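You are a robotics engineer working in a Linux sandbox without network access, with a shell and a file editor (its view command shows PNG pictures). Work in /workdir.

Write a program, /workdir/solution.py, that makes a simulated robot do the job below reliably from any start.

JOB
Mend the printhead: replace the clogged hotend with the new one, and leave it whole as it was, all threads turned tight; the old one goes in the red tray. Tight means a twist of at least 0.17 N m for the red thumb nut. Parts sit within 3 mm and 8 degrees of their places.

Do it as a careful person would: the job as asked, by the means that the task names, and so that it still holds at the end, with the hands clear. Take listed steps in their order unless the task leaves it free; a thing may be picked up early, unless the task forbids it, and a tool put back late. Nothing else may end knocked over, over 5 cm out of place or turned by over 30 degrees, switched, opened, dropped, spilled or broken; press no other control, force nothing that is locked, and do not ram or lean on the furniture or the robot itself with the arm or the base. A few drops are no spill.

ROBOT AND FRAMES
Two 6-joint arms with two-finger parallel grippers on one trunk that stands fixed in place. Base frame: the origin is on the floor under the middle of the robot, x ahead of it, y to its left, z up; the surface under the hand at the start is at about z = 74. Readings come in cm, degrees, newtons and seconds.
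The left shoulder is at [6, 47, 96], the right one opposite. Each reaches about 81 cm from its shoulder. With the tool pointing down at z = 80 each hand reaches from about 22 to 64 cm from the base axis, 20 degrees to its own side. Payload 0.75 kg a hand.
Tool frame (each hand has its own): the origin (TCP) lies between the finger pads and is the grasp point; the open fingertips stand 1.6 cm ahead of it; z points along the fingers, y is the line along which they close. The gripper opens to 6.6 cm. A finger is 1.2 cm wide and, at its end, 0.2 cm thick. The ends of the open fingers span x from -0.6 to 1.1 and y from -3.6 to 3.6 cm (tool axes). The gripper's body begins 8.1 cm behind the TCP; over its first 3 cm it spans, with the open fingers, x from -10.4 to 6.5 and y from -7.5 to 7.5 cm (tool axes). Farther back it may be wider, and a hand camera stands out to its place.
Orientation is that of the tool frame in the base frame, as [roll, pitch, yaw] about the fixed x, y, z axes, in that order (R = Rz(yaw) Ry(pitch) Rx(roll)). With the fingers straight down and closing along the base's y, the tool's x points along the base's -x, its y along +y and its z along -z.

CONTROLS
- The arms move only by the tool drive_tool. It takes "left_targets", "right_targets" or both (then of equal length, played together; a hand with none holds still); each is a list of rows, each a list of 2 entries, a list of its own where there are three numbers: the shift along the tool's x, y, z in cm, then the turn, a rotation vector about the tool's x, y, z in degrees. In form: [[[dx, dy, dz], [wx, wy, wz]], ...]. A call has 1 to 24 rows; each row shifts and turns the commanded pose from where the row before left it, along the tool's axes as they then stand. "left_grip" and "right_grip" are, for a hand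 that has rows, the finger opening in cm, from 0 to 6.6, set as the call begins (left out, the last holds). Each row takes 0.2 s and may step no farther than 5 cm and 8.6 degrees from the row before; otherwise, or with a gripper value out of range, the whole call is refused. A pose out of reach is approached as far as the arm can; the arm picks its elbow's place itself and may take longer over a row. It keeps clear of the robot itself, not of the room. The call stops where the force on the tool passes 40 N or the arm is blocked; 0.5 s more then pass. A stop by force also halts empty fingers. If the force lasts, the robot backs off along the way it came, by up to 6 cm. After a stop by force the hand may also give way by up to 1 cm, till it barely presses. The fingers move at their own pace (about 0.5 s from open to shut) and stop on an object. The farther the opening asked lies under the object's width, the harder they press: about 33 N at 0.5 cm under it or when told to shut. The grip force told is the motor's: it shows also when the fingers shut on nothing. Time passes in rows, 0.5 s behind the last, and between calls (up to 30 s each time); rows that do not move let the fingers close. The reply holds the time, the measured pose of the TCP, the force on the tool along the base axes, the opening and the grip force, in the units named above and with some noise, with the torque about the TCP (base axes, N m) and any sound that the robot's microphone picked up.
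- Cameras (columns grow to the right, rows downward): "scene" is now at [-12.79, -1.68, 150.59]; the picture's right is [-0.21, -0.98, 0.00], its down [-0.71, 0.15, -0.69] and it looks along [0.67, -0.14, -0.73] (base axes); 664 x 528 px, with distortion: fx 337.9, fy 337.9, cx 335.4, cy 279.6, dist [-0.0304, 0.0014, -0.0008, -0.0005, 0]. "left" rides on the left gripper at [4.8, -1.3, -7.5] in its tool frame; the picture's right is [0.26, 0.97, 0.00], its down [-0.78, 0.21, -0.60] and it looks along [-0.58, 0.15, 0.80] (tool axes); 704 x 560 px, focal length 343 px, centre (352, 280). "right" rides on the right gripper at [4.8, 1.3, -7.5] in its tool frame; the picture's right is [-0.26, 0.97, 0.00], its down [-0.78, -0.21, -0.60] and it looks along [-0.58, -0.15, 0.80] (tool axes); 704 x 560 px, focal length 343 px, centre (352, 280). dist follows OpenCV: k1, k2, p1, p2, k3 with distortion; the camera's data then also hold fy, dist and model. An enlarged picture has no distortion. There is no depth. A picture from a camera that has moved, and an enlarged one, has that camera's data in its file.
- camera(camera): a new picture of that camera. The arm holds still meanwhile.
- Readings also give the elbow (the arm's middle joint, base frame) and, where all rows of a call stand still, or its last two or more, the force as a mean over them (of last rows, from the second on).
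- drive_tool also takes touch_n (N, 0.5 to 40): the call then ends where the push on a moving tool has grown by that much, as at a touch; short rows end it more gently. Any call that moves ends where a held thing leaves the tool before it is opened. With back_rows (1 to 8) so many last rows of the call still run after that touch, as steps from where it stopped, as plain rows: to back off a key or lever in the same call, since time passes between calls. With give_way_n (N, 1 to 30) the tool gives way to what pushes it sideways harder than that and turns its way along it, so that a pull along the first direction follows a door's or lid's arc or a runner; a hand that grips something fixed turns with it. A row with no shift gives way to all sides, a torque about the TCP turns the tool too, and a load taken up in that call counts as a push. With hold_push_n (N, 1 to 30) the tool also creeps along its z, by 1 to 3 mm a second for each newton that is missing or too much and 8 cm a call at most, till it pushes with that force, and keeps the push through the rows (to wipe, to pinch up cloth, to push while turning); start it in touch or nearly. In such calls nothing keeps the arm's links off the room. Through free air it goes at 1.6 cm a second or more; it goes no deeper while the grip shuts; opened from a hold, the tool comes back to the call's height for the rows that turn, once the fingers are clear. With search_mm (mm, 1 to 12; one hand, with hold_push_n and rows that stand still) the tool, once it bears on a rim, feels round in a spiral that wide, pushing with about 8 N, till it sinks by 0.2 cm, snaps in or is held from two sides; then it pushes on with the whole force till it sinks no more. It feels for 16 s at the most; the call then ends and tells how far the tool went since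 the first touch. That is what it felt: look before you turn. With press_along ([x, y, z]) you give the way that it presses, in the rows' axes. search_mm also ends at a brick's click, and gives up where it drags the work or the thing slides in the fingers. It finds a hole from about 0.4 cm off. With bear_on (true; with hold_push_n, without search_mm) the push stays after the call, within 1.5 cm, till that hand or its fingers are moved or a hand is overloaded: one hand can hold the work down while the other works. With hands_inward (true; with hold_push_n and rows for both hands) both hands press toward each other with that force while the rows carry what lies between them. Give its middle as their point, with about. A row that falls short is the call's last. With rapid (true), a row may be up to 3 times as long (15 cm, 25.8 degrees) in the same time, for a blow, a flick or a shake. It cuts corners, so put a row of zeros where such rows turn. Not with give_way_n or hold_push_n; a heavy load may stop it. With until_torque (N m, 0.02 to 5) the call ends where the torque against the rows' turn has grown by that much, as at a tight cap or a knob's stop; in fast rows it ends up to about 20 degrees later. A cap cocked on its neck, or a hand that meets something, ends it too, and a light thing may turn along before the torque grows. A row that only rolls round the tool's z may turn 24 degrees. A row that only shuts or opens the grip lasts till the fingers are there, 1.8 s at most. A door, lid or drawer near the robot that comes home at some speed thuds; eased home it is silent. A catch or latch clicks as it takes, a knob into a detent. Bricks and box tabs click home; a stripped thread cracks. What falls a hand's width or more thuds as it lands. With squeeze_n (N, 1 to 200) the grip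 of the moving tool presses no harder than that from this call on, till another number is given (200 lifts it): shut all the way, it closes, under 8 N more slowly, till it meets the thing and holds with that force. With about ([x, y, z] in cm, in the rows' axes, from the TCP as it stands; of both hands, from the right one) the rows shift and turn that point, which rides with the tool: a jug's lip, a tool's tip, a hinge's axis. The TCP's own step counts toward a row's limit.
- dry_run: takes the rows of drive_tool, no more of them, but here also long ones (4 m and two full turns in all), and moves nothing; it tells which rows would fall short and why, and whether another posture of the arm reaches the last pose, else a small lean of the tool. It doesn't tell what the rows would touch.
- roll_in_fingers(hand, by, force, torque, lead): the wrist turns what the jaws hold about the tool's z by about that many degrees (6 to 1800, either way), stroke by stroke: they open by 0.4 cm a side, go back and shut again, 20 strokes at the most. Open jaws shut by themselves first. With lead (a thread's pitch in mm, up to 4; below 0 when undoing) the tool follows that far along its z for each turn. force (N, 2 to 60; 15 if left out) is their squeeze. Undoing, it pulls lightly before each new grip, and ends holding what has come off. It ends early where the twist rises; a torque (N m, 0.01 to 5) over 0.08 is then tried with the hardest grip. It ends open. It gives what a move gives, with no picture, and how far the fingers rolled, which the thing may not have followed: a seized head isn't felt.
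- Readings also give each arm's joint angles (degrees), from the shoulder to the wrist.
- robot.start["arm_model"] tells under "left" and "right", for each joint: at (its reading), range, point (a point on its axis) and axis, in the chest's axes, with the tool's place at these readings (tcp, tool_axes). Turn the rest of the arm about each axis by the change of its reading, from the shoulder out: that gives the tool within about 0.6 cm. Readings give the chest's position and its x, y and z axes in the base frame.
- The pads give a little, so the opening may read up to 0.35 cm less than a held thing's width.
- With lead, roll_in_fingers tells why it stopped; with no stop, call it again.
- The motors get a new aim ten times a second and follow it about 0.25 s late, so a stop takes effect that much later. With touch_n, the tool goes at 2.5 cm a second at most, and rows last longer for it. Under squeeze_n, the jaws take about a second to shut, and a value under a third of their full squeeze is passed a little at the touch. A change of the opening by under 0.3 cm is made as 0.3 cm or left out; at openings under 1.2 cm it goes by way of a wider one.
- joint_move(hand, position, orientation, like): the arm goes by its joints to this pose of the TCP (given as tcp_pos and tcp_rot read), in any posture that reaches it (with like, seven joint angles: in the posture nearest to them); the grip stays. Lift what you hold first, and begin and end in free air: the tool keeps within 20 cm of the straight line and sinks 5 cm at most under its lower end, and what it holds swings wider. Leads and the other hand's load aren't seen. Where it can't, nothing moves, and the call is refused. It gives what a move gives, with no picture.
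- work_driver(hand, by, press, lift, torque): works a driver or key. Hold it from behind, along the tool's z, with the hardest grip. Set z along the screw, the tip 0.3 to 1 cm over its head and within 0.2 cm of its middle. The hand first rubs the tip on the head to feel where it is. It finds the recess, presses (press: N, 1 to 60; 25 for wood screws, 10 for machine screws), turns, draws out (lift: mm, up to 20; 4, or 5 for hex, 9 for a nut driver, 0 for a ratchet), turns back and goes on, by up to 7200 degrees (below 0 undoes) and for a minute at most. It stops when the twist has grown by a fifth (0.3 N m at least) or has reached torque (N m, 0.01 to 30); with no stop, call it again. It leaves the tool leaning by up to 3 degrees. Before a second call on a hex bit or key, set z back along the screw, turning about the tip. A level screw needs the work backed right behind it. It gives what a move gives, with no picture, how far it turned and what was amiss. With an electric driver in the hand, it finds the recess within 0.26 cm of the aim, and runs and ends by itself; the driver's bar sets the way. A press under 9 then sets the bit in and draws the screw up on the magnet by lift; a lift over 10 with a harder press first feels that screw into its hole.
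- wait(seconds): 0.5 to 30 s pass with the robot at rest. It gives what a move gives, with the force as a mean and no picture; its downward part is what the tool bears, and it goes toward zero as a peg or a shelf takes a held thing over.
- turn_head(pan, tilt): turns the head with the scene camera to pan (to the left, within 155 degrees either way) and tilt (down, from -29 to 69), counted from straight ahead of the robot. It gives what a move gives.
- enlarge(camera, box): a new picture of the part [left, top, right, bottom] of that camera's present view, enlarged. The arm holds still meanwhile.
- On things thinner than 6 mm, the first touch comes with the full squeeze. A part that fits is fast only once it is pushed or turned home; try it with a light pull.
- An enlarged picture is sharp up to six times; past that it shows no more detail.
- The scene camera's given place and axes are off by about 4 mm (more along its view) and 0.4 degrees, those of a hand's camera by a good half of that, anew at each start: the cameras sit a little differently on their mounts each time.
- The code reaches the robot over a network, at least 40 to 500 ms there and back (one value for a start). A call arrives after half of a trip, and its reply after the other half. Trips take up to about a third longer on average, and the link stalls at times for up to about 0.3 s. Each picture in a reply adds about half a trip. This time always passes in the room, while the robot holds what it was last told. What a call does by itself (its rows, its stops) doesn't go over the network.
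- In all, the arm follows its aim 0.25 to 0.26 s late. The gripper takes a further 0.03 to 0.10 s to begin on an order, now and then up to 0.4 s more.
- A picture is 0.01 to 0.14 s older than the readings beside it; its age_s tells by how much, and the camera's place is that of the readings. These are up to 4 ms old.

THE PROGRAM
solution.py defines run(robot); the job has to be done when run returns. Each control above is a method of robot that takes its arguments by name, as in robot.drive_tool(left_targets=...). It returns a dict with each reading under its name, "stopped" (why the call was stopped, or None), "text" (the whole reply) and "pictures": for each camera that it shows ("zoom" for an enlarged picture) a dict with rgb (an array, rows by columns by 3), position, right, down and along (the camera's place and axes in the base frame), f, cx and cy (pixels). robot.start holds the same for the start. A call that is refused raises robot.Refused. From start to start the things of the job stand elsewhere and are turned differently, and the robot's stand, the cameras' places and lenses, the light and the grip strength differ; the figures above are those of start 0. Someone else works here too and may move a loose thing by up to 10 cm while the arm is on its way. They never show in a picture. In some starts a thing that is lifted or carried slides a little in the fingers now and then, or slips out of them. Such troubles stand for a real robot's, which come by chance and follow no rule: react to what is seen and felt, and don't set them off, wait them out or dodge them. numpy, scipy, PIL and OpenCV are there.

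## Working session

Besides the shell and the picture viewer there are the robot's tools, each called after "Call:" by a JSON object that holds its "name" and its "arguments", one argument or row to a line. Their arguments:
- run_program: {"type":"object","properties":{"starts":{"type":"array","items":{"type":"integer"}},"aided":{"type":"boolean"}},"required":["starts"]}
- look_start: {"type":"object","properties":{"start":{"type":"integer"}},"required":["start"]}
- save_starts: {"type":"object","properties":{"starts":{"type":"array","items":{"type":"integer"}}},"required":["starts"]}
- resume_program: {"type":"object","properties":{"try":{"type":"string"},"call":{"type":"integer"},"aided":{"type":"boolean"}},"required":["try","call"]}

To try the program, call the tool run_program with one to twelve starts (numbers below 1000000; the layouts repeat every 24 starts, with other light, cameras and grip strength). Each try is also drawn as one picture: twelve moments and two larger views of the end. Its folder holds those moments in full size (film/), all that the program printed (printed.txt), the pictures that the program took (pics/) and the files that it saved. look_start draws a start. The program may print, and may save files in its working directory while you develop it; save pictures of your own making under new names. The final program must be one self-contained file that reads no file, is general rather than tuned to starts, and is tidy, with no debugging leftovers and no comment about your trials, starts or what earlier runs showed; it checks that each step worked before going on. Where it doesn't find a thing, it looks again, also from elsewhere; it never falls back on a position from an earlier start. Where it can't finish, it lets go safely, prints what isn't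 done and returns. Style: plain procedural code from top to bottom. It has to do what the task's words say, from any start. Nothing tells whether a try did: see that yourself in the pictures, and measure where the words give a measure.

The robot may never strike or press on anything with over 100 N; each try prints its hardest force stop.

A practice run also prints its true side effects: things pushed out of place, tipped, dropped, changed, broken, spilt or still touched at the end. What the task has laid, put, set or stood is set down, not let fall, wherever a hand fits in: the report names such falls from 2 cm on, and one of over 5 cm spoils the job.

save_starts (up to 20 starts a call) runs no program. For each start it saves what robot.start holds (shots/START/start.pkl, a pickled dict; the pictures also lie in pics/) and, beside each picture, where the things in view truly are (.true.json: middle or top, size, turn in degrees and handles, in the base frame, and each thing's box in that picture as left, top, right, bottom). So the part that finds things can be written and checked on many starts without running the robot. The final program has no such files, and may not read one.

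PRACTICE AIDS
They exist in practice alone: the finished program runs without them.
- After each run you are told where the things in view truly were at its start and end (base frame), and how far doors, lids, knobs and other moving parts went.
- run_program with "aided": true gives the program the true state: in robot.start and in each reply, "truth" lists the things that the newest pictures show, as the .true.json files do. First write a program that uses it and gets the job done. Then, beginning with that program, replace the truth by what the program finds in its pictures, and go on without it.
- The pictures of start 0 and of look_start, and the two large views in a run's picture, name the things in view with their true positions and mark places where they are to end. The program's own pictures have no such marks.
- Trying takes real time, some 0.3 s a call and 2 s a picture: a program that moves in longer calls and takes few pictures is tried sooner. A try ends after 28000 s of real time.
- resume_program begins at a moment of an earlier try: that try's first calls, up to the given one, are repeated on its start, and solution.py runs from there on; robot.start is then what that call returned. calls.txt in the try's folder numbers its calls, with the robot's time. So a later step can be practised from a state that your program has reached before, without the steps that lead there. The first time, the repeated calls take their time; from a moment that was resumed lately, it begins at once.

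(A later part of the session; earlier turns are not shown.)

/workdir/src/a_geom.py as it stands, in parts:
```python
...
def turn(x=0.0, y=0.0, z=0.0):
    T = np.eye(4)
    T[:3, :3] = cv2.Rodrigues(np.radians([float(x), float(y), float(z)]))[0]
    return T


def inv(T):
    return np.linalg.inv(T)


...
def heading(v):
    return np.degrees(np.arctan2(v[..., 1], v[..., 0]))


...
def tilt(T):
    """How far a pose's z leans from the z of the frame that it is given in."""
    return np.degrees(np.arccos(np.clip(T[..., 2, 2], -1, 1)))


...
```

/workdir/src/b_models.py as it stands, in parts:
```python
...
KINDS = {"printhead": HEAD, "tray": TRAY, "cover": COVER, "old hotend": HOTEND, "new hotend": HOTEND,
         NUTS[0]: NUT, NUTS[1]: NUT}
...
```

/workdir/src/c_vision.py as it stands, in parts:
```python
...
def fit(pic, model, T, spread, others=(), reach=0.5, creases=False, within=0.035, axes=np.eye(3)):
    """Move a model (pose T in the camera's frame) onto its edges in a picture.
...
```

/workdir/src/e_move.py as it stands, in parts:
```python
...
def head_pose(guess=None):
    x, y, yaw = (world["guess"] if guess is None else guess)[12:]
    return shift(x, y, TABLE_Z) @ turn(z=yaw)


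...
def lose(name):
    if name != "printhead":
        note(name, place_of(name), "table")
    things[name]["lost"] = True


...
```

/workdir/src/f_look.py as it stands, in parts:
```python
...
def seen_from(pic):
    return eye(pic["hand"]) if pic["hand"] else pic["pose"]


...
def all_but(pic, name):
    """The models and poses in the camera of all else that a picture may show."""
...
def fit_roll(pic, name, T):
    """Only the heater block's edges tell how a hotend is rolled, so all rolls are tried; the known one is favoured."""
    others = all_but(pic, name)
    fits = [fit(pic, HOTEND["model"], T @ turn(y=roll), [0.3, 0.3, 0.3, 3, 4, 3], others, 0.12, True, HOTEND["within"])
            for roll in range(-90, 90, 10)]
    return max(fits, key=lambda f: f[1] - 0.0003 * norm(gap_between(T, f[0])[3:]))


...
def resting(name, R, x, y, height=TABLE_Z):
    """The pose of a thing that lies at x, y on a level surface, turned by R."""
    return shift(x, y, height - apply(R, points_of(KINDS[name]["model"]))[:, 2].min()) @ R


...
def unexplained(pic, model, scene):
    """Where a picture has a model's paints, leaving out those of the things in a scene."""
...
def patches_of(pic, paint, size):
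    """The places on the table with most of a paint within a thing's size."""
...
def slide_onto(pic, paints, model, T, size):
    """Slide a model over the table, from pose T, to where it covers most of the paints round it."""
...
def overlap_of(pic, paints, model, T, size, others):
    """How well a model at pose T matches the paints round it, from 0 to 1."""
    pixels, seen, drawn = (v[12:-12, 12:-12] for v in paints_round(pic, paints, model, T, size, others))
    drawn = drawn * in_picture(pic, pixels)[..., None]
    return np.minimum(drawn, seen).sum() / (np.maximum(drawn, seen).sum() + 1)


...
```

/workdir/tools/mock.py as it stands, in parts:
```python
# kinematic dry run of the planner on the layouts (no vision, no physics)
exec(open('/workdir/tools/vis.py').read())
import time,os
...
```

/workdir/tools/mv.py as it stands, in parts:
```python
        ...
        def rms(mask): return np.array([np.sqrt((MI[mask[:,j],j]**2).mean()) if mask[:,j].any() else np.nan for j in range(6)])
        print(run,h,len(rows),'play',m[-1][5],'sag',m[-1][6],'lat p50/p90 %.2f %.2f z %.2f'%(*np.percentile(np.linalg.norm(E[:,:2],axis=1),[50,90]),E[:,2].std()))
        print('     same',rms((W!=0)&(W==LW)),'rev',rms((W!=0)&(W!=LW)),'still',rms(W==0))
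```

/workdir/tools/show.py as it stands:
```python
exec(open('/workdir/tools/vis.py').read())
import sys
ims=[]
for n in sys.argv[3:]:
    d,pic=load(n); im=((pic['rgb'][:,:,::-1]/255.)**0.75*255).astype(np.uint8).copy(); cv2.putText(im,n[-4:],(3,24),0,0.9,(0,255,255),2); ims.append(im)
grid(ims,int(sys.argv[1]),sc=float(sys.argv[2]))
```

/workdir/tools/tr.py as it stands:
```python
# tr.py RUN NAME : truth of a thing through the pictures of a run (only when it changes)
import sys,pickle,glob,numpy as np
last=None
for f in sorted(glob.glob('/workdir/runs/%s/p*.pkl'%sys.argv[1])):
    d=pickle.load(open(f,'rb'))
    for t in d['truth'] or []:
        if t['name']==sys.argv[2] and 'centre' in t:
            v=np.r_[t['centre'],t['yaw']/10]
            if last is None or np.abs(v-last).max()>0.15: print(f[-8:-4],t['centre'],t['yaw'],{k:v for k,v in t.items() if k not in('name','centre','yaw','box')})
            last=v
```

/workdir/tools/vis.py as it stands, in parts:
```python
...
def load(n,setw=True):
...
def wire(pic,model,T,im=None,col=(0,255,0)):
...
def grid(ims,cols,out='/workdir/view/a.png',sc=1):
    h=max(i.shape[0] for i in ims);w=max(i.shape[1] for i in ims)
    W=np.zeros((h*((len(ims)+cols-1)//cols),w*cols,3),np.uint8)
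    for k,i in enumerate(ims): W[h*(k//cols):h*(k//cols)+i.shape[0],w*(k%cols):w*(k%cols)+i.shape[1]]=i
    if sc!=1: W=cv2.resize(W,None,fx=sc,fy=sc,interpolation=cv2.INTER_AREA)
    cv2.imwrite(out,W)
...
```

Call:
{"name": "run_program", "arguments": {
  "starts": [47,24,32,34,46],
  "aided": true
}}

```text
start 47: the program ran to its end; ended at 555 s after 268 calls; force stops 0; side effects: none; picture: runs/028_start47/film.png
truly, at the start (base frame, cm): printhead middle [40.0, -0.1, 77.1], turned -89.0 degrees; new hotend middle [32.3, 14.4, 75.7], turned -39.0 degrees; fan cover middle [39.8, -0.1, 78.1], turned -89.0 degrees; red thumb nut middle [41.3, 3.0, 80.6], turned -89.0 degrees; red thumb nut middle [41.5, -3.2, 80.6], turned -89.0 degrees; clogged hotend middle [39.1, -0.1, 77.4], turned -89.0 degrees; red tray top [47.1, -20.8, 74.4], turned -76.0 degrees; red tray middle [47.1, -20.8, 75.2], turned -76.0 degrees; spares board middle [39.8, 27.9, 75.1], turned -93.0 degrees
truly, at the end (base frame, cm): printhead middle [40.0, -0.1, 77.1], turned -89.0 degrees; new hotend middle [32.3, 14.4, 75.7], turned -39.0 degrees; fan cover middle [42.3, 33.0, 76.9], turned -61.0 degrees; red thumb nut middle [38.8, 25.0, 75.7], turned -31.0 degrees; red thumb nut middle [35.7, -12.1, 75.1], turned -64.0 degrees; clogged hotend middle [38.9, 1.2, 77.6], turned -126.0 degrees; red tray top [47.1, -20.8, 74.4], turned -76.0 degrees; spares board middle [39.9, 27.9, 75.1], turned -93.0 degrees; red tray middle [47.1, -20.8, 75.2], turned -76.0 degrees
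Trying again: the old hotend slipped out of the fingers.
Trying again: no hand can take the old hotend to its place.
Trying again: no hand can take the old hotend to its place.
Trying again: the old hotend is not where it was.
Trying again: no hand can take the old hotend to its place.
Trying again: no hand can take the old hotend to its place.
Trying again: no hand can take the old hotend to its place.
Trying again: the old hotend is not where it was.
Stopped: it went wrong too often. Not done: put the old hotend in the tray, fit the new hotend, fit the cover, tighten the first nut, tighten the second nut, put the printhead back, check the tray.

start 24: the program ran to its end; ended at 736 s after 511 calls; force stops 0; side effects: none; picture: runs/028_start24/film.png
truly, at the start (base frame, cm): printhead middle [53.2, 10.1, 77.1], turned -52.0 degrees; new hotend middle [48.5, 25.2, 75.7], turned -143.0 degrees; fan cover middle [53.1, 10.0, 78.1], turned -52.0 degrees; red thumb nut middle [52.4, 13.4, 80.6], turned -52.0 degrees; red thumb nut middle [56.2, 8.5, 80.6], turned -52.0 degrees; clogged hotend middle [52.4, 9.5, 77.4], turned -52.0 degrees; red tray top [40.4, -12.3, 74.4], turned -59.0 degrees; red tray middle [40.4, -12.3, 75.2], turned -59.0 degrees; spares board middle [43.9, 37.8, 75.1], turned -78.0 degrees
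truly, at the end (base frame, cm): printhead middle [52.5, 9.6, 77.1], turned -50.0 degrees; new hotend middle [51.8, 9.0, 77.4], turned -50.0 degrees; fan cover middle [52.5, 9.5, 78.1], turned -50.0 degrees; red thumb nut middle [51.6, 12.9, 80.6], turned 160.0 degrees; red thumb nut middle [55.6, 8.1, 80.6], turned 151.0 degrees; clogged hotend middle [40.8, -12.1, 75.5], turned -179.0 degrees; red tray top [40.4, -12.2, 74.4], turned -59.0 degrees; spares board middle [44.0, 37.8, 75.1], turned -78.0 degrees; orange t-shirt middle [61.1, -47.2, 77.6], its own corners (two of the hem, then the upper outer ends) [[61.6, -55.1, 74.5], [60.7, -47.9, 74.5], [70.9, -42.2, 74.5], [53.4, -52.7, 74.5]], the middle of its top edge [63.4, -38.8, 74.9], 21% lying open; red tray middle [40.4, -12.2, 75.2], turned -59.0 degrees; laundry bin middle [62.0, -47.5, 78.2], turned 0.0 degrees
Trying again: the old hotend cannot be put in place as it is held.
The printhead is mended.

start 32: the program ran to its end; ended at 720 s after 447 calls; force stops 0; side effects: none; picture: runs/028_start32/film.png
truly, at the start (base frame, cm): printhead middle [35.0, -2.0, 77.1], turned -66.0 degrees; new hotend middle [37.5, 22.5, 75.7], turned -29.0 degrees; fan cover middle [34.9, -2.1, 78.1], turned -66.0 degrees; red thumb nut middle [35.0, 1.4, 80.6], turned -66.0 degrees; red thumb nut middle [37.5, -4.3, 80.6], turned -66.0 degrees; clogged hotend middle [34.1, -2.4, 77.4], turned -66.0 degrees; red tray top [45.3, -22.8, 74.4], turned -105.0 degrees; red tray middle [45.3, -22.8, 75.2], turned -105.0 degrees; spares board middle [34.9, 26.9, 75.1], turned -95.0 degrees; orange t-shirt middle [61.1, -57.2, 77.6], its own corners (two of the hem, then the upper outer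 ends) [[61.6, -65.1, 74.5], [60.7, -57.9, 74.5], [70.9, -52.2, 74.5], [53.4, -62.7, 74.5]], the middle of its top edge [63.4, -48.8, 74.9], 21% lying open; laundry bin middle [62.0, -57.5, 78.2], turned 0.0 degrees
truly, at the end (base frame, cm): printhead middle [34.2, -1.8, 77.1], turned -69.0 degrees; new hotend middle [33.3, -2.2, 77.4], turned -66.0 degrees; fan cover middle [34.1, -2.0, 78.1], turned -68.0 degrees; red thumb nut middle [34.4, 1.6, 80.6], turned 112.0 degrees; red thumb nut middle [36.6, -4.2, 80.6], turned 123.0 degrees; clogged hotend middle [45.1, -22.4, 75.5], turned -90.0 degrees; red tray top [45.3, -22.8, 74.4], turned -105.0 degrees; spares board middle [34.9, 26.9, 75.1], turned -95.0 degrees; red tray middle [45.3, -22.8, 75.2], turned -105.0 degrees; orange t-shirt middle [61.1, -57.2, 77.6], its own corners (two of the hem, then the upper outer ends) [[61.6, -65.1, 74.5], [60.7, -57.9, 74.5], [70.9, -52.2, 74.5], [53.4, -62.7, 74.5]], the middle of its top edge [63.4, -48.8, 74.9], 21% lying open
The printhead is mended.

start 34: the program ran to its end; ended at 818 s after 571 calls; force stops 0; side effects: none; picture: runs/028_start34/film.png
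truly, at the start (base frame, cm): printhead middle [46.1, 6.1, 77.1], turned -91.0 degrees; new hotend middle [48.6, 31.3, 75.7], turned 71.0 degrees; fan cover middle [45.9, 6.1, 78.1], turned -91.0 degrees; red thumb nut middle [47.6, 9.2, 80.6], turned -91.0 degrees; red thumb nut middle [47.4, 3.0, 80.6], turned -91.0 degrees; clogged hotend middle [45.1, 6.1, 77.4], turned -91.0 degrees; red tray top [52.4, -14.6, 74.4], turned -77.0 degrees; spares board middle [51.1, 36.8, 75.1], turned -73.0 degrees; red tray middle [52.4, -14.6, 75.2], turned -77.0 degrees
truly, at the end (base frame, cm): printhead middle [45.3, 6.7, 77.1], turned -91.0 degrees; new hotend middle [44.4, 6.7, 77.4], turned -90.0 degrees; fan cover middle [45.2, 6.6, 78.1], turned -91.0 degrees; red thumb nut middle [46.7, 9.8, 80.6], turned 78.0 degrees; red thumb nut middle [46.7, 3.6, 80.6], turned -32.0 degrees; clogged hotend middle [52.4, -14.7, 75.5], turned -137.0 degrees; red tray top [52.4, -14.6, 74.4], turned -77.0 degrees; spares board middle [51.2, 36.8, 75.1], turned -73.0 degrees
Trying again: the second nut is not where it was.
The printhead is mended.

start 46: the program ran to its end; ended at 777 s after 450 calls; force stops 0; side effects: none; picture: runs/028_start46/film.png
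truly, at the start (base frame, cm): printhead middle [44.6, -3.2, 77.1], turned -69.0 degrees; new hotend middle [44.3, 19.4, 75.7], turned -80.0 degrees; fan cover middle [44.5, -3.3, 78.1], turned -69.0 degrees; red thumb nut middle [44.8, 0.2, 80.6], turned -69.0 degrees; red thumb nut middle [47.0, -5.6, 80.6], turned -69.0 degrees; clogged hotend middle [43.7, -3.6, 77.4], turned -69.0 degrees; red tray top [46.1, -26.1, 74.4], turned -58.0 degrees; red tray middle [46.1, -26.1, 75.2], turned -58.0 degrees; spares board middle [40.5, 22.9, 75.1], turned -93.0 degrees
truly, at the end (base frame, cm): printhead middle [43.9, -3.6, 77.1], turned -69.0 degrees; new hotend middle [43.1, -4.0, 77.4], turned -68.0 degrees; fan cover middle [43.8, -3.6, 78.1], turned -69.0 degrees; red thumb nut middle [44.1, -0.3, 80.6], turned 103.0 degrees; red thumb nut middle [46.3, -6.0, 80.6], turned 97.0 degrees; clogged hotend middle [46.1, -25.6, 75.5], turned -88.0 degrees; red tray top [46.1, -26.1, 74.4], turned -58.0 degrees; spares board middle [40.5, 22.9, 75.1], turned -93.0 degrees; red tray middle [46.1, -26.1, 75.2], turned -58.0 degrees
The printhead is mended.
```

```bash
cd /workdir && grep -n "checkpoint\|MISHAP" runs/028_start47/log.txt | cut -c1-120; L=$(grep -n "checkpoint step6" runs/028_start47/log.txt | cut -d: -f1); sed -n "$L,+75p" runs/028_start47/log.txt | grep -v "  off \|^  File\|^    [a-z^]" | cut -c1-180
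```

```text
33:  13   20.1 == checkpoint step1 cpu 3 get the right hand ready
60:  22   37.0 == checkpoint step2 cpu 5 get the left hand ready
100:  27   43.8 == checkpoint step3 cpu 7 find the things
184:  71  130.7 == checkpoint off first nut cpu 9 
205:  81  142.9 == checkpoint step4 cpu 10 take off the first nut
297: 129  234.3 == checkpoint off second nut cpu 12 
318: 139  247.2 == checkpoint step5 cpu 12 take off the second nut
370: 164  281.3 == checkpoint step6 cpu 13 take off the cover
406: 180  302.3 MISHAP the old hotend slipped out of the fingers Traceback (most recent call last):
578: 193  321.9 MISHAP no hand can take the old hotend to its place Traceback (most recent call last):
741: 205  363.4 MISHAP no hand can take the old hotend to its place Traceback (most recent call last):
933: 218  405.7 MISHAP the old hotend is not where it was Traceback (most recent call last):
1071: 227  423.6 MISHAP no hand can take the old hotend to its place Traceback (most recent call last):
1236: 240  466.8 MISHAP no hand can take the old hotend to its place Traceback (most recent call last):
1399: 252  506.5 MISHAP no hand can take the old hotend to its place Traceback (most recent call last):
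1562: 264  546.4 MISHAP the old hotend is not where it was Traceback (most recent call last):
 164  281.3 == checkpoint step6 cpu 13 take off the cover
 165  283.2   l 5  pos [41.76 32.96 88.97] spin 50 F [0.5, -0.5, -3.6] Tz 0.01 gap 4.46 0N  
 166  285.2   l 7  pos [ 27.9   42.22 102.07] spin 12 F [4.8, -1.2, 1.3] Tz -0.03 gap 4.46 0N  
 167  287.8   r 10 {'right_grip': 6.6} pos [ 39.31 -22.18  88.51] spin 3 F [-6.0, -4.3, -1.4] Tz -0.04 gap 6.60 0N  
 168  287.8 [p038]
 168  287.8   guess tray [ 47.72 -20.5   74.04] 104.98 0.97 0.97 0.88
 168  287.8   guess tray [ 47.72 -20.5   74.04] -75.01 0.96 0.97 0.88
 168  287.8   guess tray [ 47.72 -20.5   74.04] -75.01 0.94 0.97 0.88
 168  287.8    measure tray table 0.87 innov [-0.   -0.    0.04  0.9  -0.33  0.  ] [ 47.72 -20.5   74.04]
 168  287.8 hold old hotend right 2.10 0.92 lean 0.00 0.00 [ 47.72 -20.5   75.49] tilt 0.00 0.00
 169  290.9   r 9 {'right_grip': 6.6} pos [39.68  0.29 84.62] spin 52 F [-10.0, -11.8, 0.2] Tz 0.00 gap 6.60 0N  
 170  290.9 [p039]
 170  290.9    measure printhead printhead 0.96 innov [ 0.04 -0.11  0.02 -0.42 -0.23 -0.11] [40.7   0.21 74.02]
 170  290.9    measure old hotend printhead 0.76 innov [-0.02  0.01  0.    0.91 -0.61  0.38] ('home', [-0.02, 0.01, 0.0, 0.91, -0.61, 0.38])
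 171  292.5   r 3 {'right_grip': 3.1} pos [39.96  0.21 81.27] spin 52 F [3.2, 4.4, 1.8] Tz -0.03 gap 3.10 0N  
 172  292.5 [p040]
 172  292.5    measure printhead printhead 0.84 innov [ 0.05 -0.04 -0.07 -0.13 -0.22  0.02] [40.81  0.25 73.93]
 172  292.5    measure old hotend printhead 0.78 innov [-0.01  0.    0.   -0.29  1.28 -0.51] ('home', [-0.03, 0.01, 0.0, 0.62, 0.67, -0.12])
 173  294.4   r 5  pos [39.92  0.37 78.71] spin 52 F [1.7, 2.3, 2.6] Tz 0.01 gap 3.10 0N  
 174  295.2   r 1  pos [39.8   0.29 78.38] spin 52 F [7.1, 9.4, -4.4] Tz 0.01 gap 3.10 0N  
 175  296.0   r 1  pos [39.82  0.34 78.34] spin 52 F [1.6, 3.7, -1.0] Tz 0.01 gap 3.10 0N  
 176  297.0   r 1 {'squeeze_n': 200, 'right_grip': 0.0} pos [39.78  0.28 78.34] spin 52 F [-3.5, -2.7, 0.3] Tz 0.03 gap 2.08 33N  
 177  298.2   r 3  pos [39.75  0.21 79.09] spin 52 F [-0.1, -0.5, -4.8] Tz 0.02 gap 2.05 33N  
 178  300.0   r 5  pos [39.78  0.25 81.36] spin 52 F [0.5, 0.3, -5.0] Tz 0.00 gap 2.05 33N  
 179  300.0 [p041]
 179  300.0    measure old hotend right 0.96 innov [-0.02  0.02  0.01 -0.3  -0.6  -1.11] ('home', [-0.02, -0.01, 3.03, 0.22, -0.08, -1.43])
 180  302.3   r 3  pos [39.76  0.23 83.7 ] spin 52 F [-2.4, -3.7, -1.6] Tz -0.01 gap 0.00 26N stopped in row 3 (right hand): the held thing left the tool; the commanded pose is now
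 180  302.3 MISHAP the old hotend slipped out of the fingers Traceback (most recent call last):
    ~~~~~~^^^^^^^^^^^^^^^^^^^^^^^^^^^^^^^^^^^^^^^^^^^^^^^^^^^^^^^^^^^^^^^^^^^^^^^^^^^^^^^^^^^^^^^^^^
    ~~~~^^^^^^^^^^^^^^^^^^^^^^^^^^^^^^^^^^^^^^^^^^^^^^^^^^^^^^^^^^^^^^^^^^^^^^^^^
    ~~~~^^^^^^^^^^^^^^^^^^^^^^^
<run_path>.Mishap: the old hotend slipped out of the fingers

 181  303.1   r 1  pos [39.69  0.14 83.24] spin 52 F [11.1, 15.7, -1.6] Tz 0.07 gap 0.00 26N  
 182  304.6   r 1 {'right_grip': 3.1} pos [39.7   0.14 83.23] spin 52 F [0.4, 0.4, -0.2] Tz 0.00 gap 3.10 0N  
 183  306.1   r 5  pos [39.63  0.08 86.9 ] spin 52 F [2.4, 3.9, -3.4] Tz 0.00 gap 3.10 0N  
 184  307.4   r 3  pos [39.56  0.02 89.01] spin 52 F [-0.2, -0.9, -3.8] Tz -0.04 gap 3.10 0N  
 185  310.6   r 13  pos [ 27.56 -41.8  102.19] spin 12 F [4.6, 1.6, 1.9] Tz -0.01 gap 3.10 0N  
 188  311.7 [p042]
 188  311.7   guess printhead [40.62  0.22 74.03] -88.27 0.62 0.68 0.86
 188  311.7   guess printhead [40.62  0.22 74.04] -89.03 0.59 0.69 0.89
 188  311.7   guess printhead [41.74  0.24 74.03] 90.96 0.60 0.56 0.62
 188  311.7   guess tray [ 47.62 -20.53  73.95] 103.97 0.76 0.93 0.86
 188  311.7   guess tray [ 47.62 -20.53  73.95] -76.02 0.73 0.93 0.88
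 188  311.7   guess tray [ 47.62 -20.54  73.95] -75.44 0.84 0.93 0.88
 188  311.7   guess cover [39.9   0.59 78.43] -87.05 0.19 0.00 0.18
 188  311.7   guess cover [42.75 33.56 76.55] -61.00 0.19 0.72 0.96
 188  311.7   guess cover [42.75 33.58 76.54] -63.25 0.40 0.73 0.87
 188  311.7   guess cover [47.02 35.98 76.55] 119.24 0.36 0.51 0.64
 188  311.7   guess cover [48.39 36.74 76.75] 119.23 54.76 0.45 0.42
 188  311.7   guess cover [45.19 35.09 76.79] -61.40 54.80 0.39 0.33
 188  311.7   guess cover [45.92 35.74 76.73] 163.49 54.98 0.38 0.31
 188  311.7   guess cover [44.59 33.33 77.53] -20.89 92.10 0.38 0.34
 188  311.7   guess cover [46.17 35.42 77.55] -60.48 91.68 0.39 0.38
```

View /workdir/runs/028_start47/film.png

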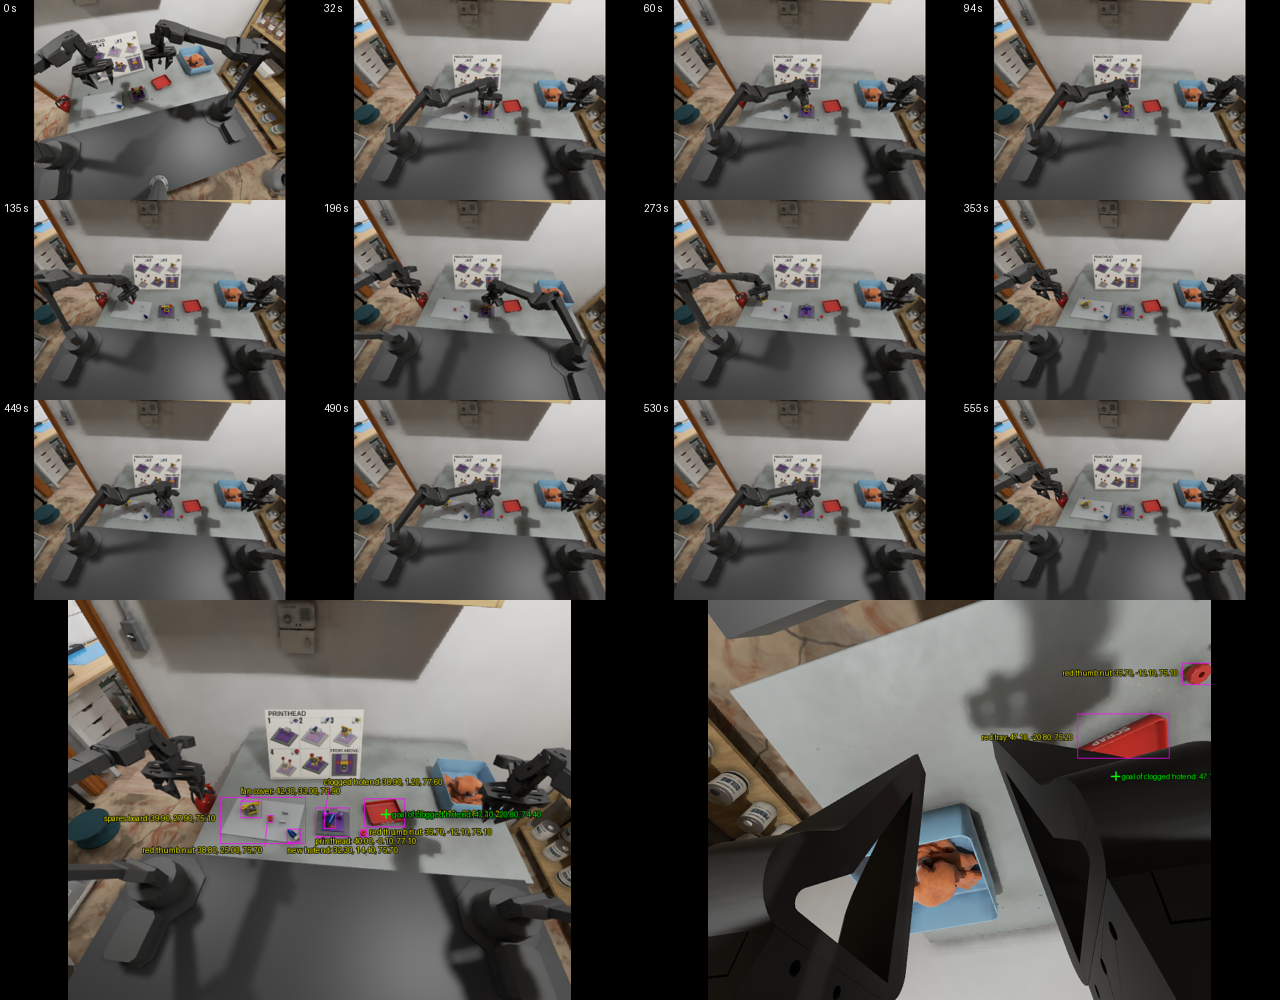

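```bash
cd /workdir && sed -n 406,940p runs/028_start47/log.txt | grep -v "  off \|^  File\|^    [a-z^~]\|guess [ctfsn]\|guess printhead" | cut -c1-150 | head -100; python3 tools/show.py 3 0.7 028_start47/p043 028_start47/p045 028_start47/p047; python3 tools/tr.py 028_start47 "clogged hotend" | tail -3
```

```text
 180  302.3 MISHAP the old hotend slipped out of the fingers Traceback (most recent call last):
<run_path>.Mishap: the old hotend slipped out of the fingers

 181  303.1   r 1  pos [39.69  0.14 83.24] spin 52 F [11.1, 15.7, -1.6] Tz 0.07 gap 0.00 26N  
 182  304.6   r 1 {'right_grip': 3.1} pos [39.7   0.14 83.23] spin 52 F [0.4, 0.4, -0.2] Tz 0.00 gap 3.10 0N  
 183  306.1   r 5  pos [39.63  0.08 86.9 ] spin 52 F [2.4, 3.9, -3.4] Tz 0.00 gap 3.10 0N  
 184  307.4   r 3  pos [39.56  0.02 89.01] spin 52 F [-0.2, -0.9, -3.8] Tz -0.04 gap 3.10 0N  
 185  310.6   r 13  pos [ 27.56 -41.8  102.19] spin 12 F [4.6, 1.6, 1.9] Tz -0.01 gap 3.10 0N  
 188  311.7 [p042]
 191  316.9 [p043]
 191  316.9   guess old hotend [39.69  0.55 77.39] -86.63 0.26 0.47 0.45
 191  316.9   guess old hotend [43.33  0.56 75.09] 60.00 0.00 0.12 0.00
 191  316.9   guess old hotend [43.63  0.84 75.09] 80.00 0.00 0.10 0.00
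 191  316.9   guess old hotend [41.61  1.75 75.09] -120.00 0.00 0.22 0.00
 191  316.9   guess old hotend [43.33  0.56 75.09] 60.00 17.00 0.11 0.00
 191  316.9   guess old hotend [43.63  0.84 75.09] 80.00 17.00 0.10 0.00
 191  316.9   guess old hotend [41.61  1.75 75.09] -120.00 17.00 0.22 0.00
 191  316.9   guess old hotend [43.33  0.56 75.09] 60.00 17.00 0.11 0.00
 191  316.9   guess old hotend [43.63  0.84 75.09] 80.00 17.00 0.10 0.00
 191  316.9   guess old hotend [41.61  1.75 75.09] -120.00 17.00 0.22 0.00
 191  316.9   guess old hotend [43.33  0.56 75.18] 60.00 30.00 0.17 0.00
 191  316.9   guess old hotend [43.63  0.84 75.18] 80.00 30.00 0.15 0.00
 191  316.9   guess old hotend [41.3   1.73 75.18] -120.00 30.00 0.32 0.00
 191  316.9   guess old hotend [43.33  0.56 75.18] 60.00 30.00 0.17 0.00
 191  316.9   guess old hotend [43.63  0.84 75.18] 80.00 30.00 0.15 0.00
 191  316.9   guess old hotend [41.3   1.73 75.18] -120.00 30.00 0.32 0.00
 191  316.9   guess old hotend [43.33  0.56 75.09] 44.80 90.00 0.12 0.00
 191  316.9   guess old hotend [43.63  0.84 75.09] 48.39 90.00 0.10 0.00
 191  316.9   guess old hotend [41.61  1.75 75.09] -22.87 90.00 0.22 0.00
 191  316.9   guess old hotend [43.33  0.56 75.09] 157.13 90.00 0.12 0.00
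 191  316.9   guess old hotend [43.63  0.84 75.09] 154.07 90.00 0.10 0.00
 191  316.9   guess old hotend [41.61  1.75 75.09] -135.20 90.00 0.22 0.00
 191  316.9   guess old hotend [41.    1.45 75.66] -120.00 22.00 0.64 0.00
 191  316.9   guess old hotend [41.29  1.73 75.66] -140.00 22.00 0.57 0.00
 191  316.9   guess old hotend [42.64  1.04 75.66] 80.00 22.00 0.51 0.00
 191  316.9   guess old hotend [43.02  0.54 75.89] 60.00 22.00 0.23 0.00
 191  316.9   guess old hotend [42.69  0.52 75.89] 40.00 22.00 0.31 0.00
 191  316.9   guess old hotend [43.    0.8  75.89] 80.00 22.00 0.26 0.00
 192  321.9   l 16 {'left_grip': 6.6} pos [35.93  3.12 85.33] spin 1 F [-5.7, 9.8, -0.4] Tz 0.00 gap 6.60 0N  
 193  321.9 [p044]
 193  321.9   guess old hotend [39.82  0.18 77.46] -91.05 0.55 0.39 0.06
 193  321.9   guess old hotend [42.84 -0.03 75.09] 60.00 0.00 0.18 0.00
 193  321.9   guess old hotend [43.01  0.16 75.09] 80.00 0.00 0.17 0.00
 193  321.9   guess old hotend [41.16  0.82 75.01] -123.00 0.33 0.29 0.16
 193  321.9   guess old hotend [42.84 -0.03 75.09] 60.00 17.00 0.18 0.00
 193  321.9   guess old hotend [43.01  0.16 75.09] 80.00 17.00 0.17 0.00
 193  321.9   guess old hotend [41.33  0.99 75.07] -120.75 16.77 0.29 0.24
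 193  321.9   guess old hotend [42.84 -0.03 75.09] 60.00 17.00 0.18 0.00
 193  321.9   guess old hotend [43.01  0.16 75.09] 80.00 17.00 0.17 0.00
 193  321.9   guess old hotend [41.55  1.13 75.09] -117.02 17.49 0.22 0.58
 193  321.9   guess old hotend [42.85 -0.03 75.18] 60.00 30.00 0.23 0.00
 193  321.9   guess old hotend [43.02  0.16 75.18] 80.00 30.00 0.20 0.00
 193  321.9   guess old hotend [41.54  0.94 75.33] -122.28 30.10 0.29 0.37
 193  321.9   guess old hotend [42.85 -0.03 75.18] 60.00 30.00 0.23 0.00
 193  321.9   guess old hotend [43.02  0.16 75.18] 80.00 30.00 0.20 0.00
 193  321.9   guess old hotend [41.34  0.86 75.34] -120.59 29.46 0.35 0.67
 193  321.9   guess old hotend [42.84 -0.03 75.09] 37.17 90.00 0.18 0.00
 193  321.9   guess old hotend [43.01  0.16 75.09] 51.50 90.00 0.17 0.00
 193  321.9   guess old hotend [41.45  0.87 75.17] 99.34 90.08 0.29 0.28
 193  321.9   guess old hotend [42.84 -0.03 75.09] 90.19 90.00 0.18 0.00
 193  321.9   guess old hotend [43.01  0.16 75.09] 119.95 90.00 0.17 0.00
 193  321.9   guess old hotend [41.43  0.82 75.14] -13.81 90.03 0.29 0.24
 193  321.9   guess old hotend [40.6   1.13 76.26] -120.38 21.79 0.70 0.25
 193  321.9   guess old hotend [42.18  0.17 75.92] 55.02 22.58 0.53 0.35
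 193  321.9   guess old hotend [40.53  0.94 75.66] -112.39 22.68 0.61 0.43
 193  321.9   guess old hotend [42.65  0.13 75.89] 60.00 22.00 0.32 0.00
 193  321.9   guess old hotend [42.47 -0.07 75.89] 40.00 22.00 0.32 0.00
 193  321.9   guess old hotend [42.42  0.32 75.89] 80.00 22.00 0.36 0.00
 193  321.9    measure old hotend printhead 0.73 innov [-0.02  0.    0.02  0.55  0.43  0.28] ('home', [-0.57, 1.53, -2.05, -6.88, -28.61, -31.29])
 193  321.9 MISHAP no hand can take the old hotend to its place Traceback (most recent call last):
<run_path>.Mishap: no hand can take the old hotend to its place

 194  346.1   l 1  pos [36.07  2.88 85.71] spin 1 F [-5.8, 8.3, -1.1] Tz -0.05 gap 6.60 0N  
 195  346.9   l 1 {'left_grip': 6.6} pos [36.07  2.88 85.72] spin 1 F [-6.0, 7.9, -0.7] Tz -0.01 gap 6.60 0N  
 196  348.6   l 5  pos [36.42  2.35 89.09] spin 1 F [-6.5, 10.6, -1.0] Tz -0.01 gap 6.60 0N  
 197  352.0   l 14  pos [ 27.08  41.99 101.19] spin 12 F [4.4, -0.6, 0.8] Tz 0.02 gap 6.60 0N  
 200  353.1 [p045]
 203  358.4 [p046]
 203  358.4   guess old hotend [39.7   0.54 77.39] -86.67 0.25 0.47 0.43
 203  358.4   guess old hotend [43.33  0.56 75.09] 60.00 0.00 0.12 0.00
 203  358.4   guess old hotend [43.63  0.84 75.09] 80.00 0.00 0.10 0.00
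 203  358.4   guess old hotend [41.61  1.75 75.09] -120.00 0.00 0.22 0.00
 203  358.4   guess old hotend [43.33  0.56 75.09] 60.00 17.00 0.11 0.00
 203  358.4   guess old hotend [43.63  0.84 75.09] 80.00 17.00 0.10 0.00
 203  358.4   guess old hotend [41.61  1.75 75.09] -120.00 17.00 0.22 0.00
 203  358.4   guess old hotend [43.33  0.56 75.09] 60.00 17.00 0.11 0.00
 203  358.4   guess old hotend [43.63  0.84 75.09] 80.00 17.00 0.10 0.00
 203  358.4   guess old hotend [41.3   1.73 75.09] -120.00 17.00 0.28 0.00
 203  358.4   guess old hotend [43.33  0.56 75.18] 60.00 30.00 0.17 0.00
 203  358.4   guess old hotend [43.63  0.84 75.18] 80.00 30.00 0.15 0.00
 203  358.4   guess old hotend [41.3   1.73 75.18] -120.00 30.00 0.32 0.00
 203  358.4   guess old hotend [43.33  0.56 75.18] 60.00 30.00 0.17 0.00
 203  358.4   guess old hotend [41.3   1.73 75.18] -120.00 30.00 0.32 0.00
 203  358.4   guess old hotend [43.63  0.84 75.18] 80.00 30.00 0.15 0.00
 203  358.4   guess old hotend [43.33  0.56 75.09] 44.80 90.00 0.12 0.00
 203  358.4   guess old hotend [43.63  0.84 75.09] 48.39 90.00 0.10 0.00
 203  358.4   guess old hotend [41.61  1.75 75.09] -22.87 90.00 0.22 0.00
 203  358.4   guess old hotend [43.33  0.56 75.09] 157.13 90.00 0.12 0.00
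 203  358.4   guess old hotend [43.63  0.84 75.09] 154.07 90.00 0.10 0.00
 203  358.4   guess old hotend [41.61  1.75 75.09] -135.20 90.00 0.22 0.00
p001 [39.1, -0.1, 77.4] -89.0 {'size': [2.2, 6.1, 2.2], 'tilt': 0, 'foot_top_z': [76.3, 78.5]}
p041 [39.0, -0.1, 80.4] -90.0 {'size': [2.2, 6.1, 2.2], 'tilt': 0, 'foot_top_z': [79.3, 81.6]}
p042 [38.9, 1.2, 77.6] -126.0 {'size': [2.2, 6.1, 2.2], 'tilt': 43, 'foot_top_z': [75.4, 79.8]}
```

View /workdir/view/a.png

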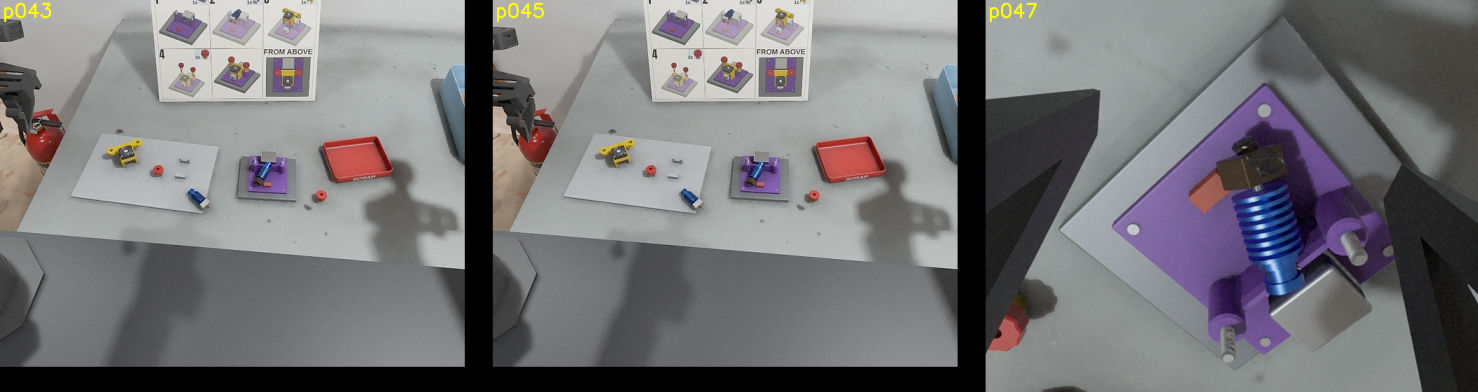

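```bash
cd /workdir && for r in runs/01[5-9]_* runs/02*_*; do [ -f $r/log.txt ] && grep -H "left the tool" $r/log.txt | head -3 | sed -E 's/F \[.*gap/gap/; s/runs.//; s/.log.txt//; s/stopped in.*//' | cut -c1-110 | while read l; do n=$(echo $l | awk '{print $2}'); echo "$l | $(grep -A6 -E "^ *$n " $r/log.txt | grep -o "MISHAP[a-z ]*" | head -1)"; done; done; cat runs/02[3-8]_*/printed.txt | grep -o "Trying again.*" | sed -E 's/(first|second) //' | sort | uniq -c | sort -rn
```

```text
019_start8: 209  309.2   l 6  pos [37.35 22.73 79.89] spin -77 gap 0.00 | MISHAP the new hotend slipped out of the fingers 
023_start29: 284  425.0   l 12  pos [46.94 28.22 85.03] spin 36 gap 0.00 12N | MISHAP the cover slipped out of the fingers 
025_start37: 227  397.8   r 7  pos [ 47.91 -16.48  80.76] spin 38 gap 0.00 26N | MISHAP the old hotend slipped out of the fingers 
028_start47: 180  302.3   r 3  pos [39.76  0.23 83.7 ] spin 52 gap 0.00 26N | MISHAP the old hotend slipped out of the fingers 
     14 Trying again: the left hand met something.
     12 Trying again: the nut is not where it was.
      9 Trying again: the nut has shifted in the fingers.
      8 Trying again: the printhead is not where it was.
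      8 Trying again: no hand can take the old hotend to its place.
      7 Trying again: the new hotend is not where it was.
      6 Trying again: the nut could not be taken the right way.
      3 Trying again: the old hotend is not where it was.
      2 Trying again: the old hotend slipped out of the fingers.
      2 Trying again: the old hotend cannot be put in place as it is held.
      2 Trying again: the cover is not where it was.
      1 Trying again: the tray is not where it was.
      1 Trying again: the cover slipped out of the fingers.
      1 Trying again: the cover is not seen in the fingers.
      1 Trying again: something lies under the nut.
```

```bash
cd /workdir && cat > /tmp/t7.py <<'E'
exec(open('/workdir/tools/vis.py').read())
import time
ims=[]
for n in ('028_start47/p044','028_start47/p047'):
    d,pic=load(n); name='old hotend'; lose(name); kind=KINDS[name]; model=kind['model']; camera=seen_from(pic); others=all_but(pic,name)
    print('head',head_pose()[:2,3])
    paints=unexplained(pic,model,others); spots=patches_of(pic,paints[...,2],3.2); print(spots)
    for h in (1.75,3.0):
        t0=time.time()
        tried=[slide_onto(pic,paints,model,resting(name,turn(z=yaw)@turn(x=p),*spots[0][:2],74+h),3.2) for p in range(-60,61,20) for yaw in range(0,360,20)]
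        ov=np.array([overlap_of(pic,paints,model,T,3.2,others[-1:]) for T in tried]); res=[]
        for k in np.argsort(-ov)[:8]:
            g=tried[k]
            T,s,_=fit(pic,model,inv(camera)@g,[1,1,1,10,10,12],others,0.8,True,0.04,g[:3,:3]); P=camera@T
            T2,s2,_=fit_roll(pic,name,T); P2=camera@T2; res.append((s2,T2))
            f=lambda P:'%s yaw %.0f pitch %.0f tilt %.0f'%(P[:3,3],heading(P[:3,1])-90,np.degrees(np.arcsin(P[2,1])),tilt(P))
            print(h,'%.2f'%ov[k],f(g),'->',f(P),'%.2f %.2f'%(overlap_of(pic,paints,model,P,3.2,others),s),'->',f(P2),'%.2f %.2f'%(overlap_of(pic,paints,model,P2,3.2,others),s2))
        print(time.time()-t0)
    ims.append(wire(pic,model,max(res,key=lambda r:r[0])[1]))
    ims.append(cv2.cvtColor((paints[...,2]*255).astype(np.uint8),cv2.COLOR_GRAY2BGR))
grid(ims[:2],2)
E
python3 /tmp/t7.py
```

```text
head [40.85  0.3 ]
[[41.75  0.5  75.8 ]]
1.75 0.83 [40.05  1.47 77.34] yaw -120 pitch 20 tilt 20 -> [39.94  1.37 77.24] yaw -114 pitch 22 tilt 22 0.88 0.57 -> [39.9   1.39 77.29] yaw -114 pitch 22 tilt 46 0.88 0.68
1.75 0.78 [40.36  1.25 76.84] yaw -120 pitch 0 tilt 0 -> [39.97  1.38 77.29] yaw -116 pitch 2 tilt 7 0.76 0.42 -> [39.99  1.36 77.45] yaw -115 pitch 2 tilt 24 0.81 0.55
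1.75 0.77 [41.75  0.5  77.34] yaw 60 pitch 20 tilt 20 -> [41.75  0.42 77.32] yaw 58 pitch 19 tilt 19 0.75 0.34 -> [41.75  0.42 77.33] yaw 58 pitch 19 tilt 44 0.75 0.45
1.75 0.76 [42.    0.3  76.84] yaw 60 pitch 0 tilt 0 -> [41.97  0.37 77.33] yaw 62 pitch 1 tilt 1 0.76 0.31 -> [41.95  0.39 77.35] yaw 62 pitch 1 tilt 1 0.76 0.36
1.75 0.74 [40.    1.52 78.04] yaw -120 pitch 40 tilt 40 -> [40.06  1.35 77.69] yaw -119 pitch 39 tilt 39 0.77 0.29 -> [40.08  1.32 77.63] yaw -118 pitch 38 tilt 63 0.78 0.34
1.75 0.74 [41.75  0.5  77.55] yaw 60 pitch -20 tilt 20 -> [41.77  0.43 77.58] yaw 60 pitch -21 tilt 21 0.74 0.26 -> [41.76  0.45 77.64] yaw 60 pitch -21 tilt 62 0.74 0.31
1.75 0.71 [39.87  1.27 77.34] yaw -100 pitch 20 tilt 20 -> [39.9   1.39 77.37] yaw -114 pitch 22 tilt 23 0.90 0.58 -> [39.87  1.41 77.43] yaw -114 pitch 23 tilt 44 0.89 0.64
1.75 0.71 [39.78  1.3  78.04] yaw -100 pitch 40 tilt 40 -> [39.97  1.37 77.53] yaw -110 pitch 37 tilt 39 0.84 0.35 -> [39.96  1.37 77.51] yaw -110 pitch 37 tilt 58 0.85 0.38
4.3721911907196045
3.0 0.77 [41.47  0.71 78.09] yaw 60 pitch 0 tilt 0 -> [41.64  0.64 77.77] yaw 67 pitch 0 tilt 2 0.77 0.33 -> [41.65  0.63 77.79] yaw 66 pitch -0 tilt 23 0.76 0.40
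3.0 0.77 [39.74  1.72 78.09] yaw -120 pitch 0 tilt 0 -> [39.88  1.41 77.59] yaw -114 pitch 3 tilt 3 0.83 0.53 -> [39.85  1.43 77.59] yaw -115 pitch 4 tilt 41 0.84 0.56
3.0 0.75 [40.98  0.71 78.59] yaw 60 pitch 20 tilt 20 -> [41.46  0.65 77.79] yaw 62 pitch 19 tilt 19 0.80 0.38 -> [41.5   0.62 77.72] yaw 62 pitch 19 tilt 21 0.80 0.42
3.0 0.75 [39.18  1.74 78.59] yaw -120 pitch 20 tilt 20 -> [39.79  1.46 77.46] yaw -115 pitch 17 tilt 17 0.85 0.62 -> [39.8   1.44 77.44] yaw -114 pitch 16 tilt 41 0.86 0.78
3.0 0.70 [41.68  0.94 78.09] yaw 80 pitch 0 tilt 0 -> [41.91  0.67 77.65] yaw 75 pitch -1 tilt 1 0.74 0.26 -> [41.94  0.66 77.6 ] yaw 75 pitch -1 tilt 11 0.74 0.33
3.0 0.70 [40.83  1.21 79.58] yaw 80 pitch -40 tilt 40 -> [41.04  1.2  79.31] yaw 82 pitch -41 tilt 41 0.72 0.21 -> [41.06  1.19 79.28] yaw 82 pitch -41 tilt 41 0.72 0.22
3.0 0.69 [40.56  0.99 80.04] yaw 60 pitch -60 tilt 60 -> [40.83  0.87 79.63] yaw 59 pitch -62 tilt 62 0.68 0.18 -> [40.83  0.85 79.66] yaw 59 pitch -61 tilt 62 0.67 0.20
3.0 0.69 [40.57  0.99 80.04] yaw 40 pitch -60 tilt 60 -> [40.49  0.82 80.02] yaw 39 pitch -64 tilt 64 0.70 0.17 -> [40.52  0.81 80.04] yaw 38 pitch -65 tilt 66 0.69 0.25
5.02785587310791
head [40.85  0.3 ]
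[[41.75  0.5  75.8 ]]
1.75 0.84 [40.07  1.47 77.34] yaw -120 pitch 20 tilt 20 -> [39.92  1.41 77.25] yaw -114 pitch 24 tilt 24 0.88 0.58 -> [39.87  1.43 77.31] yaw -114 pitch 23 tilt 46 0.87 0.64
1.75 0.76 [41.75  0.5  77.34] yaw 60 pitch 20 tilt 20 -> [41.76  0.46 77.31] yaw 58 pitch 19 tilt 19 0.76 0.39 -> [41.76  0.44 77.28] yaw 58 pitch 19 tilt 61 0.76 0.46
1.75 0.76 [42.    0.3  76.84] yaw 60 pitch 0 tilt 0 -> [42.18  0.29 77.13] yaw 64 pitch 0 tilt 1 0.76 0.33 -> [42.19  0.32 77.15] yaw 64 pitch 0 tilt 61 0.75 0.38
1.75 0.76 [40.36  1.25 76.84] yaw -120 pitch 0 tilt 0 -> [39.94  1.42 77.46] yaw -115 pitch 4 tilt 6 0.84 0.49 -> [39.92  1.43 77.49] yaw -115 pitch 4 tilt 5 0.85 0.53
1.75 0.75 [39.99  1.51 78.04] yaw -120 pitch 40 tilt 40 -> [40.    1.39 77.73] yaw -118 pitch 36 tilt 36 0.78 0.32 -> [40.05  1.37 77.63] yaw -118 pitch 36 tilt 70 0.79 0.38
1.75 0.73 [41.75  0.5  77.55] yaw 60 pitch -20 tilt 20 -> [41.67  0.67 77.77] yaw 68 pitch -19 tilt 19 0.72 0.27 -> [41.66  0.67 77.77] yaw 68 pitch -19 tilt 38 0.73 0.33
1.75 0.73 [39.66  1.77 78.6 ] yaw -120 pitch 60 tilt 60 -> [39.95  1.47 78.08] yaw -110 pitch 59 tilt 60 0.76 0.24 -> [40.04  1.42 78.08] yaw -110 pitch 59 tilt 86 0.75 0.33
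1.75 0.72 [39.87  1.27 77.34] yaw -100 pitch 20 tilt 20 -> [39.83  1.45 77.36] yaw -114 pitch 17 tilt 18 0.86 0.63 -> [39.81  1.46 77.41] yaw -114 pitch 16 tilt 45 0.87 0.77
4.163281679153442
3.0 0.79 [39.72  1.72 78.09] yaw -120 pitch 0 tilt 0 -> [39.86  1.45 77.59] yaw -114 pitch 3 tilt 3 0.85 0.50 -> [39.87  1.45 77.58] yaw -114 pitch 3 tilt 3 0.85 0.53
3.0 0.76 [41.47  0.72 78.09] yaw 60 pitch 0 tilt 0 -> [41.63  0.68 77.81] yaw 66 pitch -0 tilt 4 0.76 0.27 -> [41.64  0.67 77.84] yaw 66 pitch -1 tilt 35 0.75 0.36
3.0 0.73 [39.67  1.77 78.59] yaw -120 pitch 20 tilt 20 -> [39.83  1.47 77.51] yaw -114 pitch 23 tilt 23 0.90 0.56 -> [39.81  1.47 77.51] yaw -114 pitch 23 tilt 47 0.89 0.62
3.0 0.72 [41.19  0.94 78.59] yaw 60 pitch 20 tilt 20 -> [41.39  0.7  78.  ] yaw 59 pitch 23 tilt 23 0.77 0.34 -> [41.4   0.72 77.92] yaw 60 pitch 24 tilt 31 0.77 0.41
3.0 0.70 [40.79  1.24 80.04] yaw 80 pitch -60 tilt 60 -> [40.85  1.38 80.23] yaw 86 pitch -63 tilt 63 0.65 0.17 -> [40.82  1.39 80.26] yaw 86 pitch -63 tilt 83 0.63 0.22
3.0 0.69 [41.68  0.94 78.09] yaw 80 pitch 0 tilt 0 -> [41.83  0.77 77.82] yaw 74 pitch 0 tilt 1 0.74 0.22 -> [41.83  0.74 77.82] yaw 74 pitch -0 tilt 29 0.73 0.28
3.0 0.68 [40.56  0.99 80.04] yaw 60 pitch -60 tilt 60 -> [40.9   0.89 79.58] yaw 57 pitch -65 tilt 65 0.68 0.19 -> [40.92  0.87 79.49] yaw 58 pitch -66 tilt 75 0.65 0.21
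3.0 0.68 [40.57  1.   80.04] yaw 40 pitch -60 tilt 60 -> [40.48  0.83 80.26] yaw 39 pitch -63 tilt 63 0.70 0.23 -> [40.49  0.81 80.26] yaw 39 pitch -63 tilt 63 0.70 0.24
5.148324489593506
```

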